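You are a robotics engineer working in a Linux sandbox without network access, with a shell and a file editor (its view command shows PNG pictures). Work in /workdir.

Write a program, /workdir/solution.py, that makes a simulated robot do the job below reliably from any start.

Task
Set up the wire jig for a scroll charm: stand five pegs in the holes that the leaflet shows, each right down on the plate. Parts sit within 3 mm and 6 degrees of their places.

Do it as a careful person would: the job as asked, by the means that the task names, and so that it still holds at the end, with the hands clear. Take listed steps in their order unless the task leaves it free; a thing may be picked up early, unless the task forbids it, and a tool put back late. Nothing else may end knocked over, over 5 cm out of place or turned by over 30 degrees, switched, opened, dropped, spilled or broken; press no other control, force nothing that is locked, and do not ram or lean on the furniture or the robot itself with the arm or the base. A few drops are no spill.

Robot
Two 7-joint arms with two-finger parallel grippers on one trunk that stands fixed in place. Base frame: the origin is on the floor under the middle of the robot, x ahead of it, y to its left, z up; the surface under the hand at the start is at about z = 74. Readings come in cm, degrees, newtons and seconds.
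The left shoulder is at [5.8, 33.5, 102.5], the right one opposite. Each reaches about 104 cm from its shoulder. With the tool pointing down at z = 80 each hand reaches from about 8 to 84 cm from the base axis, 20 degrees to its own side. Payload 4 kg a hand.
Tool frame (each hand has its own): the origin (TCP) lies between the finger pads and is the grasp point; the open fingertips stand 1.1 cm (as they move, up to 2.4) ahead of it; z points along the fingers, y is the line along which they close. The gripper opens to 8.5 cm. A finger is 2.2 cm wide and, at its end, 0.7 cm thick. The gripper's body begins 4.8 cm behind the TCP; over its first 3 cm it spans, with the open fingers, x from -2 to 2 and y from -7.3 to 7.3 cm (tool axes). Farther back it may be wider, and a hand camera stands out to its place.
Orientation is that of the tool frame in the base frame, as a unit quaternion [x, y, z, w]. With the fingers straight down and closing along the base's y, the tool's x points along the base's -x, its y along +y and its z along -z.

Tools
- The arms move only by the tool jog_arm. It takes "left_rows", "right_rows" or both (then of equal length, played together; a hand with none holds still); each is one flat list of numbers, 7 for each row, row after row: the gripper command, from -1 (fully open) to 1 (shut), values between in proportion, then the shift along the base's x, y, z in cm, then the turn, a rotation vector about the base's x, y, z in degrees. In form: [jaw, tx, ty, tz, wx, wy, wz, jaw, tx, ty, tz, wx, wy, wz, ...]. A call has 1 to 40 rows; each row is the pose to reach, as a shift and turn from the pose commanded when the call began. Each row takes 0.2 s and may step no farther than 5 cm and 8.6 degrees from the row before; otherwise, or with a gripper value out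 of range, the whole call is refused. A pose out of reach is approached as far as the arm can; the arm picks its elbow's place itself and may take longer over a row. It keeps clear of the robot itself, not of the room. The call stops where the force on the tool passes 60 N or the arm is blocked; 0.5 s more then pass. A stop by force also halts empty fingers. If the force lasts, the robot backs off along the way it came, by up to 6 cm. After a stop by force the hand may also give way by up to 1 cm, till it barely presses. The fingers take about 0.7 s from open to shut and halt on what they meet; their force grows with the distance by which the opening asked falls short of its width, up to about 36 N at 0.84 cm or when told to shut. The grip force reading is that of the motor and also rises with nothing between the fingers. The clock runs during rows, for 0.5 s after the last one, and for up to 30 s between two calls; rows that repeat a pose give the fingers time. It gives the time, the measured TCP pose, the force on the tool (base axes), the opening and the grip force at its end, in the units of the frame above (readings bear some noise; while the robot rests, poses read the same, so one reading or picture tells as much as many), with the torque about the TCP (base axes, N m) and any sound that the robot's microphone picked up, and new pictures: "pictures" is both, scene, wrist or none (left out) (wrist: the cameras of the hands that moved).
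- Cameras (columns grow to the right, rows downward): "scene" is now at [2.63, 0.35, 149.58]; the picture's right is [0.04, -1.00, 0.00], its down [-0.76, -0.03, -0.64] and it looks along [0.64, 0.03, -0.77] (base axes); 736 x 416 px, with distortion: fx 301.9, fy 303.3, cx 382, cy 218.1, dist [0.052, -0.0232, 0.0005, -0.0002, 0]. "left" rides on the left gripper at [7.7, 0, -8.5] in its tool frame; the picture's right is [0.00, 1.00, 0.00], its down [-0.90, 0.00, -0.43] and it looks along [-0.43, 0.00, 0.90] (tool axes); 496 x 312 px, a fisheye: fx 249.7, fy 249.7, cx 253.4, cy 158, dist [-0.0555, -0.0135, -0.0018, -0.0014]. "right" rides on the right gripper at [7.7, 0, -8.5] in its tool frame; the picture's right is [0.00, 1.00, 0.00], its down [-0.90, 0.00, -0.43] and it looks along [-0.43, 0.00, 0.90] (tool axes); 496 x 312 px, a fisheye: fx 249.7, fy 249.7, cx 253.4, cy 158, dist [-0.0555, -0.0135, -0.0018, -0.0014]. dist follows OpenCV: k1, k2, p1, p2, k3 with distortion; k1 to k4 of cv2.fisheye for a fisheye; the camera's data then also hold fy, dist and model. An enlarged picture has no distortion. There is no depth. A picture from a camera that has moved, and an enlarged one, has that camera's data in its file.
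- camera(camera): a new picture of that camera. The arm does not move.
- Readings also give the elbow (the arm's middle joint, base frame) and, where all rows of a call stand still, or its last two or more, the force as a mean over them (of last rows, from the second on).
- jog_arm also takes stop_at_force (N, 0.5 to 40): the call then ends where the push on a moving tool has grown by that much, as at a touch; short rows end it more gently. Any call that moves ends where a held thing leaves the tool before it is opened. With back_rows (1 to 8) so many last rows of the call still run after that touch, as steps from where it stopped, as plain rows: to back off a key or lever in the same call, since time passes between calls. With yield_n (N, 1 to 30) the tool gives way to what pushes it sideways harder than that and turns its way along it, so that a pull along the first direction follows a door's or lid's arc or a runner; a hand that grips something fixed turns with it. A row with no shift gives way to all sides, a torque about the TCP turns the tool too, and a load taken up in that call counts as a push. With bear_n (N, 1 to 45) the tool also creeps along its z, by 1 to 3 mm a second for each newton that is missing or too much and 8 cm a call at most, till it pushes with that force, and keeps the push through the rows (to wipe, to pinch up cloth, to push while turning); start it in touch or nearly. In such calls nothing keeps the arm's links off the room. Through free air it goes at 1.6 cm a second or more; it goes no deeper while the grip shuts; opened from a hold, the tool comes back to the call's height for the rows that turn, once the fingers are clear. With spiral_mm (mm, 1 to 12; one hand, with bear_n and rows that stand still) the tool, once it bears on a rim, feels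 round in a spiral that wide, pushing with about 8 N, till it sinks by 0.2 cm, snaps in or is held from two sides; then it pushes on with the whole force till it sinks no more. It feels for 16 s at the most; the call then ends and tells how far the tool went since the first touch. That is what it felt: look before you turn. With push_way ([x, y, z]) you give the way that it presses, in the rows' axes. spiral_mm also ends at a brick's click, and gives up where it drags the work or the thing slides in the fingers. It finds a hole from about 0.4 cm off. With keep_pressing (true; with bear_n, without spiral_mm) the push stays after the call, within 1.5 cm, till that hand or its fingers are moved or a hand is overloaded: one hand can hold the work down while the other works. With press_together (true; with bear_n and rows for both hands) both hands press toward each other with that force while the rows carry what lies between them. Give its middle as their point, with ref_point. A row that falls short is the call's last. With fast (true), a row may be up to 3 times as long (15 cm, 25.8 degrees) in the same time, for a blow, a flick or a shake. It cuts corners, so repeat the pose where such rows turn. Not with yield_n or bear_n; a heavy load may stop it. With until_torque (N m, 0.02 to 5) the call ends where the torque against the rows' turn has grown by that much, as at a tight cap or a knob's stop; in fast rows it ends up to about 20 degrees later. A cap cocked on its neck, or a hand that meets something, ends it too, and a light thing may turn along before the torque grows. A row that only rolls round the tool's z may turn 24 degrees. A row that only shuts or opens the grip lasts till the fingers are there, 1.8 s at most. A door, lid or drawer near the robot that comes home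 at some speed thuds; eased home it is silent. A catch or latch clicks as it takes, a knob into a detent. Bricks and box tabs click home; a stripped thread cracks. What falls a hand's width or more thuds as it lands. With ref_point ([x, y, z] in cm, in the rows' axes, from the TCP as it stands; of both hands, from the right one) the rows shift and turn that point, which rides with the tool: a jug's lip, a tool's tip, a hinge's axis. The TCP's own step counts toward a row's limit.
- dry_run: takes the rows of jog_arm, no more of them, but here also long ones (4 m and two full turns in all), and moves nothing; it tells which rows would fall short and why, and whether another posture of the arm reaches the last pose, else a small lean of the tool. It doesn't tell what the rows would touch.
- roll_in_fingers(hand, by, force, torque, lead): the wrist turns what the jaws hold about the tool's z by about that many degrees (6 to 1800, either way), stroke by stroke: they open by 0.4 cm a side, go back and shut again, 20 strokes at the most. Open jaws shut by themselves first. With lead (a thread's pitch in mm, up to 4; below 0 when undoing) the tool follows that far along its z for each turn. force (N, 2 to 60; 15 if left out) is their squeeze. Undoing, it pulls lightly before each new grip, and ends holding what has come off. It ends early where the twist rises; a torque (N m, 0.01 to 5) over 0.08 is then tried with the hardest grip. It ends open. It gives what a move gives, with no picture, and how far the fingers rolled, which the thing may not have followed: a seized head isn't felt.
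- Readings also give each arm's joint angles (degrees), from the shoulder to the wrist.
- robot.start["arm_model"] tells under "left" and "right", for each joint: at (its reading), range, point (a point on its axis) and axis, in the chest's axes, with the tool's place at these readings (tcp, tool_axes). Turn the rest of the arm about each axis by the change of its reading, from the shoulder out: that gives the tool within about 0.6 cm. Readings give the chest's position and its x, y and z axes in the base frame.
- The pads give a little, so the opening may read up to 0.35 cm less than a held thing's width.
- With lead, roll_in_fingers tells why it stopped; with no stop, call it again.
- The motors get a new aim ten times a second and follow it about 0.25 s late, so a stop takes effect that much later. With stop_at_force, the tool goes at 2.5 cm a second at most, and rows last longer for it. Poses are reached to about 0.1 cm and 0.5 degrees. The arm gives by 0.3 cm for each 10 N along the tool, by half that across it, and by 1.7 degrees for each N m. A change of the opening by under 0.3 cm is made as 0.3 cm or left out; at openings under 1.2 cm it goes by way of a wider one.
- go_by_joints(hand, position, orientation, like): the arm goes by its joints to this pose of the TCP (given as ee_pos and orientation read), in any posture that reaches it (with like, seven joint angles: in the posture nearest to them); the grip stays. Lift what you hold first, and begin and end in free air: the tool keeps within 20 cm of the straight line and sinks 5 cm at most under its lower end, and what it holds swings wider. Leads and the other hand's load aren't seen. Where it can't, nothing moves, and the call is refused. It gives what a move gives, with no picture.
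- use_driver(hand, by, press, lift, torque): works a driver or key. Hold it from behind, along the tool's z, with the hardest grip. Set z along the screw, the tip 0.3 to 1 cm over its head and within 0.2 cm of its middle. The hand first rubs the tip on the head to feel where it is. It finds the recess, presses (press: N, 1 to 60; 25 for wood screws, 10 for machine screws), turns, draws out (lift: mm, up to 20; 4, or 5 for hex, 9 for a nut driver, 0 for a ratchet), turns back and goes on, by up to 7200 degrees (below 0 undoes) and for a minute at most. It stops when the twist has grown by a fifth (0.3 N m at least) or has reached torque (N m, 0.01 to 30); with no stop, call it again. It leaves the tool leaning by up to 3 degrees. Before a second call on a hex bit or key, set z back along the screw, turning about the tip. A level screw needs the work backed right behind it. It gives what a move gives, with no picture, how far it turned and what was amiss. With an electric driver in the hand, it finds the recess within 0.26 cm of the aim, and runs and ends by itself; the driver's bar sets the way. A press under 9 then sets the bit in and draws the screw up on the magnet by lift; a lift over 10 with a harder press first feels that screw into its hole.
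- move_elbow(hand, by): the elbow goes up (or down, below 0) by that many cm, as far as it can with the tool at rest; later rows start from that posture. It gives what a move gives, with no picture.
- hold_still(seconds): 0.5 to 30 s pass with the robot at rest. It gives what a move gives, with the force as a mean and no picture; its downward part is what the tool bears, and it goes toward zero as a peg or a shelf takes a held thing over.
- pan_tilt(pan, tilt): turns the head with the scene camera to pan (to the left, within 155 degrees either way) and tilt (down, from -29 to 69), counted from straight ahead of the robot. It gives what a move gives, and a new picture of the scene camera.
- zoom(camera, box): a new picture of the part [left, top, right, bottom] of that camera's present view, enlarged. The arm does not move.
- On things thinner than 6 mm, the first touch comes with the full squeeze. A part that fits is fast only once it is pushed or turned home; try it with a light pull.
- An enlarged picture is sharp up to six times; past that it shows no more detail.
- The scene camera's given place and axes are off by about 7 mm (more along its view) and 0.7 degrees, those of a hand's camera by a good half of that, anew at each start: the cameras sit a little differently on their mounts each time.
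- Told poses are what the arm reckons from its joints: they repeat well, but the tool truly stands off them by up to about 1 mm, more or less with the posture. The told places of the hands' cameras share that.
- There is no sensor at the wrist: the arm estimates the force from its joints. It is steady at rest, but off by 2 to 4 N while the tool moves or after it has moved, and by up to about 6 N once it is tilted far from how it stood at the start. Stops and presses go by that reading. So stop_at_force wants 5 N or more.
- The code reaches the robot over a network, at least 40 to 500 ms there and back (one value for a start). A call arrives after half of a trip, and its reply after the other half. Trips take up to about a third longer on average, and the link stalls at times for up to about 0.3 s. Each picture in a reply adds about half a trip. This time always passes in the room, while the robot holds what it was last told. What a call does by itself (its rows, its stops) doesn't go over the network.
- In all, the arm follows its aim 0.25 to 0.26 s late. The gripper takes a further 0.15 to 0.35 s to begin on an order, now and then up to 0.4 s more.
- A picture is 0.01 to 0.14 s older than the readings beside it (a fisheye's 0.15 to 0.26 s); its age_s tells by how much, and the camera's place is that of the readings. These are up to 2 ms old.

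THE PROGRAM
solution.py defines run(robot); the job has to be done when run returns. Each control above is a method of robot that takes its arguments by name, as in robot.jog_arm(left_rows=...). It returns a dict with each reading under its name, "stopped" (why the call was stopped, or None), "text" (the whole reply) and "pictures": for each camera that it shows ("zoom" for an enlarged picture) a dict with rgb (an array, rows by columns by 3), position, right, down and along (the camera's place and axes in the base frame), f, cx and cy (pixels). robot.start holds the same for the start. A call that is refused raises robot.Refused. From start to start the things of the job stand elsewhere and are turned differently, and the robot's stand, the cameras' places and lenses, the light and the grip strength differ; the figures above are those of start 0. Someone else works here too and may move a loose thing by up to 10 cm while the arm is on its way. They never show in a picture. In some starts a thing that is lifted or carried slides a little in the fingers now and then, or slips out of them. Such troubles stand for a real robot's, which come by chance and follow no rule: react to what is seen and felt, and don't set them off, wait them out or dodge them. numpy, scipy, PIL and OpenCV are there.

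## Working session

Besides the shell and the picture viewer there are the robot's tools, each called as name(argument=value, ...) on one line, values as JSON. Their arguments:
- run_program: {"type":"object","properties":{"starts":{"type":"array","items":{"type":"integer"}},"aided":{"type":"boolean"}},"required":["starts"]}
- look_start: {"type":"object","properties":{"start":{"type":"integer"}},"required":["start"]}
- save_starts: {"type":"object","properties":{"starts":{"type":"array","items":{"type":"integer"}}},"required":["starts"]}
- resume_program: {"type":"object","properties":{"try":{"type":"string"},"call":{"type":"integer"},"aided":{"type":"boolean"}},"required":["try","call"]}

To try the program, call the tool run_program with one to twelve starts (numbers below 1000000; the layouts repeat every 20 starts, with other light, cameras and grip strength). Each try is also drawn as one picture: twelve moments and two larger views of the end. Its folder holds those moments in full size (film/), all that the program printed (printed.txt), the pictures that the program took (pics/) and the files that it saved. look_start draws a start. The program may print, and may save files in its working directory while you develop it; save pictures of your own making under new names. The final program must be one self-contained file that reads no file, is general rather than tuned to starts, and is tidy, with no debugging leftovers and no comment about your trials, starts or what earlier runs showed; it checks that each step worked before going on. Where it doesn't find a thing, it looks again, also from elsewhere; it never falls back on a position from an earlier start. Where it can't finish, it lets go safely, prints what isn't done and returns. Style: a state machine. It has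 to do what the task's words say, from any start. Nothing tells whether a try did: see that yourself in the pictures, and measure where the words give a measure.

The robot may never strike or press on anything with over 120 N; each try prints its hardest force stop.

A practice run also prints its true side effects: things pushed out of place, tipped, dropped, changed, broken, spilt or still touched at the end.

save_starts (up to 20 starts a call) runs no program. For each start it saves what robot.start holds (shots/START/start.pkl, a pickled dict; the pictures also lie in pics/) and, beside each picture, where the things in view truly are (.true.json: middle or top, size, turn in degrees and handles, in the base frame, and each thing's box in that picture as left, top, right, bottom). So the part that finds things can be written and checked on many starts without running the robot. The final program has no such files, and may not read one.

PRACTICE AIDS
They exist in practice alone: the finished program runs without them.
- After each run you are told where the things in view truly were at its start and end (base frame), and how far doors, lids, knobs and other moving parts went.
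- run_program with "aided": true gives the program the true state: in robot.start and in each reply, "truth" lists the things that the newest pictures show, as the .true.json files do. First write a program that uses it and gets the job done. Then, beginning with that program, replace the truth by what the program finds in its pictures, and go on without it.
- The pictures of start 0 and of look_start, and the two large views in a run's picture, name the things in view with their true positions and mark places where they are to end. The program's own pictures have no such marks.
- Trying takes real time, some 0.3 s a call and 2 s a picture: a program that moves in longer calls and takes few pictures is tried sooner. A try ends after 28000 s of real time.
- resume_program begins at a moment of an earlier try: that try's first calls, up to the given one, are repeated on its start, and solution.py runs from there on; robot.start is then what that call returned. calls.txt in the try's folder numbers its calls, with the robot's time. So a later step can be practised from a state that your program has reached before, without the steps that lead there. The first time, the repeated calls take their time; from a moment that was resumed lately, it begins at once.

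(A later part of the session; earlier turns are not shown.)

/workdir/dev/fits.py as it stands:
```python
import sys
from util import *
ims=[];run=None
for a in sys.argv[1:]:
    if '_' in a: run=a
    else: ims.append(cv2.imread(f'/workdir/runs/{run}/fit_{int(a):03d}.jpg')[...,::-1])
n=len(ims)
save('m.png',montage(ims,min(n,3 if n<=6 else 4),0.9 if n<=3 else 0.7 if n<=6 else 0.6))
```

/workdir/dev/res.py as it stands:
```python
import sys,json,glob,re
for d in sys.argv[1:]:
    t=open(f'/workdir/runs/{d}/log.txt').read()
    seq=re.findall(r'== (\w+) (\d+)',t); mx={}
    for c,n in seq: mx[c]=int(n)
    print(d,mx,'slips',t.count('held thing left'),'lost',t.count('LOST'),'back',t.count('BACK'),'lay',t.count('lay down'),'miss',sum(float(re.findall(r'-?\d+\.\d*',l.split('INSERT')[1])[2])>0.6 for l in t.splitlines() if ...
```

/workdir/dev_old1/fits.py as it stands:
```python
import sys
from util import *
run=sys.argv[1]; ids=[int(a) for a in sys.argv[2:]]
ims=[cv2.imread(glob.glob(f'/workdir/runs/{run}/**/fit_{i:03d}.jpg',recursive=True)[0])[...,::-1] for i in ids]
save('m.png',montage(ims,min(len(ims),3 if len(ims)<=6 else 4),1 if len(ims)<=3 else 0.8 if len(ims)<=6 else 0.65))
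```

run_program(starts=[1,2,3,4], aided=true)

```text
start 1: the program ran to its end; ended at 1177 s after 665 calls; force stops 0; side effects: none; picture: runs/017_start1/film.png
truly, at the start (base frame, cm): red jig peg middle [66.8, -34.2, 76.3], turned -75.0 degrees; blue jig peg middle [56.8, 15.1, 76.3], turned -93.0 degrees; green jig peg middle [63.6, -22.6, 76.3], turned -75.0 degrees; yellow jig peg middle [57.1, 21.1, 76.3], turned -93.0 degrees; black jig peg middle [56.5, 9.1, 76.3], turned -93.0 degrees; peg block middle [56.8, 15.1, 74.9], turned -93.0 degrees; purple jig peg middle [65.2, -28.4, 76.3], turned -75.0 degrees; peg block middle [65.2, -28.4, 74.9], turned -75.0 degrees
truly, at the end (base frame, cm): red jig peg middle [67.8, 2.2, 76.9], turned 41.0 degrees; blue jig peg middle [64.3, 1.1, 77.9], turned 128.0 degrees; green jig peg middle [72.2, 2.2, 76.9], turned -134.0 degrees; yellow jig peg middle [65.6, -4.4, 76.9], turned -108.0 degrees; black jig peg middle [74.4, -2.2, 76.9], turned 50.0 degrees; purple jig peg middle [65.1, -28.5, 76.3], turned -74.0 degrees; peg block middle [65.1, -28.5, 74.9], turned -74.0 degrees; peg block middle [56.8, 15.0, 74.9], turned -93.0 degrees
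Not done. Pegs that do not stand in the jig: blue

start 2: the program ran to its end; ended at 782 s after 494 calls; force stops 0; side effects: none; picture: runs/017_start2/film.png
truly, at the start (base frame, cm): red jig peg middle [72.9, -27.4, 76.3], turned -84.0 degrees; blue jig peg middle [61.5, 22.4, 76.3], turned -92.0 degrees; green jig peg middle [71.6, -15.4, 76.3], turned -84.0 degrees; yellow jig peg middle [61.7, 28.4, 76.3], turned -92.0 degrees; black jig peg middle [61.3, 16.4, 76.3], turned -92.0 degrees; peg block middle [61.5, 22.4, 74.9], turned -92.0 degrees; purple jig peg middle [72.3, -21.4, 76.3], turned -84.0 degrees; peg block middle [72.3, -21.4, 74.9], turned -84.0 degrees
truly, at the end (base frame, cm): red jig peg middle [67.8, 2.2, 76.9], turned 171.0 degrees; blue jig peg middle [70.0, -2.2, 76.9], turned -26.0 degrees; green jig peg middle [72.2, 2.2, 76.9], turned -163.0 degrees; yellow jig peg middle [65.6, -4.4, 76.9], turned 59.0 degrees; black jig peg middle [74.4, -2.2, 76.9], turned -51.0 degrees; peg block middle [61.5, 22.5, 74.9], turned -92.0 degrees; purple jig peg middle [72.3, -21.4, 76.3], turned -84.0 degrees; peg block middle [72.3, -21.4, 74.9], turned -84.0 degrees
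All five pegs stand in their holes.

start 3: the program ran to its end; ended at 756 s after 478 calls; force stops 0; side effects: none; picture: runs/017_start3/film.png
truly, at the start (base frame, cm): red jig peg middle [58.6, -26.2, 76.3], turned -81.0 degrees; blue jig peg middle [66.5, 21.8, 76.3], turned -124.0 degrees; green jig peg middle [56.7, -14.4, 76.3], turned -81.0 degrees; yellow jig peg middle [69.9, 26.8, 76.3], turned -124.0 degrees; black jig peg middle [63.2, 16.8, 76.3], turned -124.0 degrees; purple jig peg middle [57.6, -20.3, 76.3], turned -81.0 degrees; peg block middle [57.6, -20.3, 74.9], turned -81.0 degrees; peg block middle [66.5, 21.8, 74.9], turned -124.0 degrees
truly, at the end (base frame, cm): red jig peg middle [67.8, 2.2, 76.9], turned -45.0 degrees; blue jig peg middle [70.0, -2.2, 76.9], turned -8.0 degrees; green jig peg middle [72.2, 2.2, 76.9], turned -24.0 degrees; yellow jig peg middle [65.6, -4.4, 76.9], turned 96.0 degrees; black jig peg middle [65.4, 13.2, 74.7], turned 161.0 degrees; purple jig peg middle [57.6, -20.3, 76.3], turned -81.0 degrees; peg block middle [57.6, -20.3, 74.9], turned -81.0 degrees; peg block middle [66.5, 21.8, 74.9], turned -124.0 degrees
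The black peg lies where neither hand can take it.
The black peg lies where neither hand can take it.
The black peg lies where neither hand can take it.
Not done. Pegs that do not stand in the jig: black

start 4: the program ran to its end; ended at 744 s after 441 calls; force stops 0; side effects: jig peg blue on the floor; picture: runs/017_start4/film.png
truly, at the start (base frame, cm): red jig peg middle [56.0, -26.4, 76.3], turned -107.0 degrees; blue jig peg middle [58.2, 26.4, 76.3], turned -116.0 degrees; green jig peg middle [59.5, -14.9, 76.3], turned -107.0 degrees; yellow jig peg middle [60.8, 31.8, 76.3], turned -116.0 degrees; black jig peg middle [55.5, 21.0, 76.3], turned -116.0 degrees; purple jig peg middle [57.7, -20.6, 76.3], turned -107.0 degrees; peg block middle [57.7, -20.6, 74.9], turned -107.0 degrees; peg block middle [58.2, 26.4, 74.9], turned -116.0 degrees
truly, at the end (base frame, cm): red jig peg middle [67.8, 2.2, 76.9], turned -125.0 degrees; green jig peg middle [72.2, 2.2, 76.9], turned 76.0 degrees; yellow jig peg middle [65.6, -4.4, 76.9], turned -70.0 degrees; black jig peg middle [74.4, -2.2, 76.9], turned -135.0 degrees; peg block middle [58.1, 26.5, 74.9], turned -116.0 degrees; purple jig peg middle [57.8, -20.6, 76.3], turned -107.0 degrees; peg block middle [57.8, -20.5, 74.9], turned -107.0 degrees
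The blue peg is not to be seen.
The blue peg is not to be seen.
The blue peg is not to be seen.
Not done. Pegs that do not stand in the jig: blue
```

```bash
cd /workdir/dev; python3 res.py 017_start{1,2,3,4}; grep -n -m1 'TEST DROP' /workdir/runs/017_start1/log.txt; awk '/== blue 2/,/== blue 5/' /workdir/runs/017_start1/log.txt | grep -v ' dry ' | sed 's/  */ /g' | cut -c1-190 | head -60
```

```text
017_start1 {'blue': 9, 'red': 3, 'black': 4, 'yellow': 2, 'green': 8} slips 0 lost 5 back 14 lay 3 miss 2 | [665|1177] Not done. Pegs that do not stand in the jig: blue
017_start2 {'blue': 5, 'red': 3, 'black': 3, 'yellow': 2, 'green': 3} slips 2 lost 7 back 0 lay 4 miss 0 | [494|782] All five pegs stand in their holes.
017_start3 {'blue': 3, 'red': 7, 'black': 8, 'yellow': 2, 'green': 3} slips 0 lost 5 back 4 lay 3 miss 2 | [478|756] Not done. Pegs that do not stand in the jig: black
017_start4 {'blue': 8, 'red': 3, 'black': 2, 'yellow': 3, 'green': 3} slips 0 lost 5 back 0 lay 3 miss 3 | [441|744] Not done. Pegs that do not stand in the jig: blue
15:[46|63]    TEST DROP [66.46  1.68 83.19]
[46|63] == blue 2
[48|68] blocks [[65.2, -28.4], [56.8, 15.0]] spots [[66.6, 1.6]]
[51|74] #8 seen blue [65.85 1.5 78.3 ] tilt 180 hd 33 s 0.78 f 0.92 p 0.22 | err [ 0.25 -0.1 -0.05] tilt 180
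[53|76] #9 seen blue [65.77 1.4 78.32] tilt 180 hd -7 s 0.77 f 0.89 p 0.28 | err [ 0.17 -0.2 -0.03] tilt 180
[53|76] #10 both blue [65.69 1.41 78.42] tilt 179 hd -11 s 0.43 f 0.88 p 0.26 | err [ 0.1 -0.19 0.07] tilt 180
[54|76] grasp left yaw -180 lean -55 direct False endwise False spare 1.6 [0. 0. 0.] [64.59 1.41 78.8 ]
[60|92] #11 seen blue [66.32 1.88 76.46] tilt 21 hd -178 s 0.68 f 0.84 p 0.00 | err [ 0.56 0.28 -1.02] tilt 180
[60|92] #12 both blue [65.69 1.41 78.42] tilt 179 hd -5 s 0.29 f 0.51 p 0.18 | err [ 0.1 -0.19 0.07] tilt 180
[62|95] #13 between blue [65.66 1.44 78.43] tilt 179 hd -65 s 0.03 f 0.55 p 0.02 | hand [ 0.36 -0.03 1.06] lean 125.3 gap 4.05 | err [ 0.06 -0.16 0.08] tilt 180
[62|95] BACK OFF
[63|97] == blue 3
[68|110] blocks [[65.2, -28.4], [56.8, 15.0]] spots [[66.6, 1.6]]
[71|115] #14 seen blue [65.79 1.42 78.3 ] tilt 180 hd -4 s 0.75 f 0.89 p 0.22 | err [ 0.19 -0.18 -0.05] tilt 180
[73|118] #15 seen blue [65.88 1.51 78.35] tilt 180 hd 32 s 0.78 f 0.92 p 0.23 | err [ 0.28 -0.09 -0. ] tilt 180
[73|118] #16 both blue [65.76 1.43 78.5 ] tilt 180 hd -54 s 0.39 f 0.83 p 0.21 | err [ 0.17 -0.17 0.15] tilt 180
[74|118] grasp left yaw -180 lean -55 direct False endwise False spare 1.6 [0. 0. 0.] [64.65 1.43 78.8 ]
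[80|132] #17 seen blue [65.72 1.8 78.31] tilt 179 hd -171 s 0.65 f 0.88 p 0.46 | err [ 0.12 0.2 -0.04] tilt 180
[80|132] #18 both blue [65.76 1.43 78.5 ] tilt 180 hd -60 s 0.27 f 0.56 p 0.07 | err [ 0.17 -0.17 0.15] tilt 180
[82|135] #19 between blue [65.77 1.41 78.45] tilt 179 hd -122 s 0.04 f 0.50 p 0.10 | hand [ 0.37 -0.03 1.07] lean 124.7 gap 3.96 | err [ 0.17 -0.2 0.1 ] tilt 180
[82|135] BACK OFF
[83|137] == blue 4
[88|150] blocks [[65.2, -28.4], [56.8, 15.0]] spots [[66.6, 1.6]]
[91|155] #20 seen blue [65.61 1.38 78.31] tilt 179 hd -32 s 0.75 f 0.89 p 0.26 | err [ 0.01 -0.23 -0.04] tilt 180
[93|158] #21 seen blue [65.78 1.3 78.27] tilt 179 hd -7 s 0.77 f 0.90 p 0.23 | err [ 0.19 -0.3 -0.08] tilt 180
[93|158] #22 both blue [65.74 1.3 78.32] tilt 179 hd -10 s 0.45 f 0.82 p 0.20 | err [ 0.14 -0.3 -0.03] tilt 180
[94|158] grasp left yaw -180 lean -55 direct False endwise False spare 1.6 [0. 0. 0.] [64.63 1.3 78.8 ]
[100|173] #23 seen blue [65.68 1.84 78.29] tilt 179 hd -165 s 0.67 f 0.88 p 0.47 | err [ 0.07 0.24 -0.06] tilt 180
[100|173] #24 both blue [65.67 1.34 76.39] tilt 1 hd 155 s 0.28 f 0.48 p 0.00 | err [ 0.06 -0.26 -1.06] tilt 180
[100|173] REPLAN
[102|174] grasp left yaw 0 lean 25 direct True endwise False spare 1.6 [0. 0. 0.] [65.07 1.35 79.32]
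[108|189] #25 seen blue [65.73 1.43 78.31] tilt 179 hd 7 s 0.70 f 0.87 p 0.09 | err [ 0.14 -0.17 -0.04] tilt 180
[108|189] #26 both blue [65.54 1.42 78.41] tilt 179 hd -35 s 0.24 f 0.52 p 0.04 | err [-0.06 -0.19 0.06] tilt 180
[108|189] REPLAN
[110|191] grasp left yaw -180 lean -55 direct False endwise False spare 1.6 [0. 0. 0.] [64.44 1.41 78.84]
[116|205] #27 seen blue [65.69 1.85 78.32] tilt 179 hd -178 s 0.68 f 0.88 p 0.47 | err [ 0.09 0.25 -0.03] tilt 180
[116|205] #28 both blue [65.56 1.4 76.54] tilt 1 hd 152 s 0.19 f 0.50 p 0.00 | err [-0.04 -0.19 -0.91] tilt 180
[116|205] BACK OFF
[117|208] == blue 5
```

```bash
cd /workdir/dev; for r in 017_start{1,2,3,4} 016_start1{2,3,4,8}; do grep -hE '^\[[0-9|]*\] (left|right) ' /workdir/runs/$r/log.txt | sed "s/  */ /g; s/^/$r /"; done;  grep -h 'offset' /workdir/runs/017_start1/log.txt | sed 's/  */ /g' | head -12
```

```text
017_start1 [16|20] left 4 [-0.27 -0.1 -0.69 -0.42 0.38 -0.16] [70.13 -0.15 76.4 ] -0.13 0.81
017_start1 [26|36] right 4 [ 0.31 0.38 -0.94 0.25 -0.16 0.13] [69.96 -0.01 76.4 ] 0.01 0.55
017_start2 [17|20] left 4 [-0.22 -0.19 0.49 0.05 0.09 -0.15] [70.02 0.03 76.4 ] 0.19 0.25
017_start2 [27|37] right 4 [ 0.22 0.12 -0.14 -0.04 -0.2 0.1 ] [70.02 0.11 76.4 ] -0.28 0.25
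017_start3 [16|20] left 4 [-0.1 0.1 -0.19 0.21 0.05 -0. ] [69.91 -0.01 76.4 ] -0.32 0.68
017_start3 [26|37] right 4 [-0.03 -0.07 0.88 -0.13 0.05 -0.04] [69.97 -0.11 76.4 ] -0.02 0.17
017_start4 [16|19] left 4 [ 0.4 0.29 0. 0.62 0. -0.27] [70.01 0.03 76.4 ] -0.22 0.64
017_start4 [26|36] right 4 [ 0.33 -0.11 -0.07 0.12 -0.06 0.04] [70.18 0.14 76.4 ] -0.09 1.11
016_start12 [16|19] left 4 [ 0.24 -0.16 -0.07 -0.45 -0.26 0.09] [70.05 0. 76.4 ] -0.27 0.74
016_start12 [26|36] right 4 [-0.04 0.52 0.28 0.04 -0.32 -0.16] [69.98 -0.1 76.4 ] 0.13 0.56
016_start13 [17|27] left 4 [ 0.3 0.01 0.72 0.13 -0.02 -0.16] [70.01 -0.09 76.4 ] -0.25 0.32
016_start13 [27|48] right 4 [-0.13 0.21 -0.15 0.65 0.17 -0.07] [70.05 0.17 76.4 ] 0.29 0.49
016_start14 [16|27] left 4 [ 0.19 -0.06 0.1 -0.16 0.41 -0.26] [70.02 0.07 76.4 ] 0.20 0.46
016_start14 [26|48] right 4 [-0.31 -0.23 -0.5 -0.03 0.07 0.16] [69.9 -0.07 76.4 ] -0.00 0.45
016_start18 [17|19] left 4 [-0.11 -0.4 0.48 0.23 0.27 -0.25] [70.04 -0.15 76.4 ] 0.26 0.76
016_start18 [27|36] right 4 [0.34 0.49 0.76 0.01 0.13 0.24] [69.97 -0.05 76.4 ] -0.37 0.44
[306|556] offset [ 0.06 0.07 -0.04] miss [-0.04 0.04 -0.31]
[416|730] offset [0.04 0.05 0.07] miss [ 0.07 0.09 -0.22]
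[419|731] offset [0.02 0.02 0.04] miss [-0.01 -0.02 -0.68]
[470|808] offset [0.12 0.05 0. ] miss [ 0.19 0.03 -0.34]
[473|810] offset [ 0.1 0.09 -0.02] miss [-0.06 0.06 -0.7 ]
[476|811] offset [ 0.13 0.07 -0.01] miss [-0.02 0.02 -0.23]
[655|1144] offset [ 0.01 0.03 -0. ] miss [-0.02 -0.06 -0.25]
```

```bash
cd /workdir/dev; awk '/== green 2/,0' /workdir/runs/017_start1/log.txt | grep -v ' dry \|blocks\|offset\|seated\|TRUTH' | sed 's/  */ /g' | cut -c1-150 | grep -E 'between|BACK|grasp|==|lay|LOST|stop|REPL' | head -30; echo; awk '/== red 2/,/== black 1/' /workdir/runs/017_start3/log.txt | sed 's/  */ /g' | cut -c1-150 | grep -E 'between|BACK|grasp|==|lay|LOST|stop|REPL' | head -30; echo;  awk '/== black 2/,/== black 5/' /workdir/runs/017_start3/log.txt | sed 's/  */ /g' | cut -c1-150 | head -20
```

```text
[502|849] == green 2
[510|863] grasp left yaw 170 lean 0 direct False endwise True spare 1.6 [0. 0. 0.] [71.51 0.34 78.92]
[518|882] #144 between green [71.39 -0.06 77.45] tilt 90 hd 81 s 0.12 f 0.62 p 0.16 | hand [-0. 0.52 1.5 ] lean 103.9 gap 4.61 | err [ 0.06 -0.11 0.04
[518|882] BACK OFF
[519|885] == green 3
[531|907] grasp left yaw 170 lean 0 direct False endwise True spare 1.6 [0. 0. 0.] [71.49 0.35 78.9 ]
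[539|926] #150 between green [71.22 -0.09 77.32] tilt 91 hd 82 s 0.13 f 0.62 p 0.16 | hand [-0.15 0.48 1.56] lean 111.0 gap 4.61 | err [-0.12 -0.15 -0
[539|926] BACK OFF
[540|929] == green 4
[553|954] grasp left yaw 171 lean 0 direct False endwise True spare 1.6 [0. 0. 0.] [71.48 0.31 78.9 ]
[559|973] BACK OFF
[560|974] == green 5
[573|997] grasp left yaw -8 lean 0 direct False endwise True spare 1.6 [0. 0. 0.] [71.45 0.31 78.92]
[578|1006] #161 between green [71.23 -0.1 77.48] tilt 89 hd 81 s 0.51 f 0.91 p 0.51 | hand [ 0.01 -0.4 1.58] lean 45.5 gap 4.61 | err [-0.09 -0.16 0.0
[583|1011] lay down [68.29 13.54 76.74] 49.901194426903004 -0.0
[588|1023] == green 6
[597|1038] grasp left yaw 139 lean -60 direct True endwise False spare 1.6 [0. 0. 0.] [66.73 14.99 76.75]
[604|1052] #168 between green [68.65 13.5 75.04] tilt 90 hd 138 s 0.07 f 0.76 p -0.11 | hand [-0.28 -0.11 2.91] lean 29.9 gap 3.6 | err [ 0.01 -0. 0.0
[604|1052] BACK OFF
[605|1054] == green 7
[616|1073] grasp left yaw 140 lean -57 direct True endwise False spare 1.6 [0. 0. 0.] [66.56 14.97 76.37]
[622|1086] BACK OFF
[623|1088] == green 8
[634|1108] grasp left yaw 140 lean -55 direct True endwise False spare 1.6 [0. 0. 0.] [66.82 14.97 76.41]
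[642|1124] #179 between green [68.77 13.58 74.95] tilt 91 hd 139 s 0.22 f 0.87 p -0.16 | hand [ 0.19 -0.27 2.76] lean 35.8 gap 3.64 | err [ 0.13 0.08 
[656|1146] stop left [70.91 2.07 79.69] 2.01 stopped in row 8 (left hand): the force on the tool changed by as much as was asked; the commanded pose n

[137|230] == red 2
[149|242] grasp right yaw 0 lean 35 direct False endwise False spare 1.6 [0. 0. 0.] [ 61.33 -15.89 77.51]
[154|250] #38 between red [ 62.11 -15.87 76.03] tilt 179 hd 168 s 0.16 f 0.31 p 0.67 | hand [0.06 0.04 1.6 ] lean -144.1 gap 4.63 | err [ 0.01 -0.07 0
[154|250] BACK OFF
[155|252] == red 3
[167|263] grasp right yaw 0 lean 35 direct False endwise False spare 1.6 [0. 0. 0.] [ 61.33 -15.9 77.52]
[172|272] #44 between red [ 62.1 -15.92 76.06] tilt 179 hd 168 s 0.17 f 0.33 p 0.66 | hand [ 0.15 -0.03 1.64] lean -144.3 gap 4.63 | err [-0. -0.12 0.
[172|272] BACK OFF
[173|274] == red 4
[185|284] grasp right yaw 0 lean 35 direct False endwise False spare 1.6 [0. 0. 0.] [ 61.35 -15.88 77.49]
[190|292] #50 between red [ 62.1 -15.91 76.01] tilt 179 hd 175 s 0.19 f 0.36 p 0.64 | hand [0.22 0. 1.67] lean -144.4 gap 4.63 | err [-0.01 -0.11 0.06
[190|292] BACK OFF
[191|295] == red 5
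[201|306] grasp right yaw 150 lean -55 direct False endwise False spare 1.6 [0. 0. 0.] [ 61.12 -15.34 77.61]
[207|322] REPLAN
[213|324] grasp right yaw 0 lean 35 direct False endwise False spare 1.6 [0. 0. 0.] [ 61.36 -15.89 77.47]
[221|344] #58 between red [ 62.13 -15.88 76.03] tilt 179 hd 170 s 0.17 f 0.32 p 0.70 | hand [ 0.07 -0.02 1.64] lean -144.2 gap 4.63 | err [ 0.02 -0.08
[221|344] BACK OFF
[222|346] == red 6
[232|357] grasp right yaw 150 lean -55 direct False endwise False spare 1.6 [0. 0. 0.] [ 61.12 -15.35 77.61]
[240|375] #64 between red [ 62.1 -15.77 76.01] tilt 180 hd -147 s 0.68 f 0.90 p 0.29 | hand [-0.75 -0.06 1.75] lean 124.7 gap 4.63 | err [-0. 0.03 0.0
[249|380] lay down [ 58.01 -36.3 76.66] -139.81534021614505 35.0
[255|397] == red 7
[266|415] grasp right yaw -139 lean -60 direct True endwise False spare 1.6 [0. 0. 0.] [ 54.86 -39.09 76.28]
[274|433] #71 between red [ 56.78 -37.28 75.53] tilt 90 hd -139 s 0.48 f 0.81 p 0.19 | hand [ 0.68 -0.23 2.62] lean 30.6 gap 4.63 | err [-0.16 0.02 0.
[294|463] == black 1

[312|488] == black 2
[314|493] blocks [[57.6, -20.4], [66.6, 21.7]] spots [[64.5, 13.3]]
[317|498] #83 seen black [65.03 12.74 74.84] tilt 91 hd 70 s 0.49 f 0.82 p 0.11 | err [-0.21 -0.04 0.14] tilt 90
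[319|500] #84 seen black [64.94 12.82 74.97] tilt 87 hd 73 s 0.39 f 0.68 p 0.39 | err [-0.33 0.05 0.29] tilt 90
[319|500] #85 both black [65.17 12.79 74.7 ] tilt 90 hd 71 s 0.38 f 0.69 p 0.06 | err [-0.08 0.02 -0.01] tilt 90
[319|500] The black peg lies where neither hand can take it.
[319|500] == black 5
```

```bash
cd /workdir/dev; python3 fits.py 017_start1 11 144 168 179 017_start3 38 83
```

```text
(no output)
```

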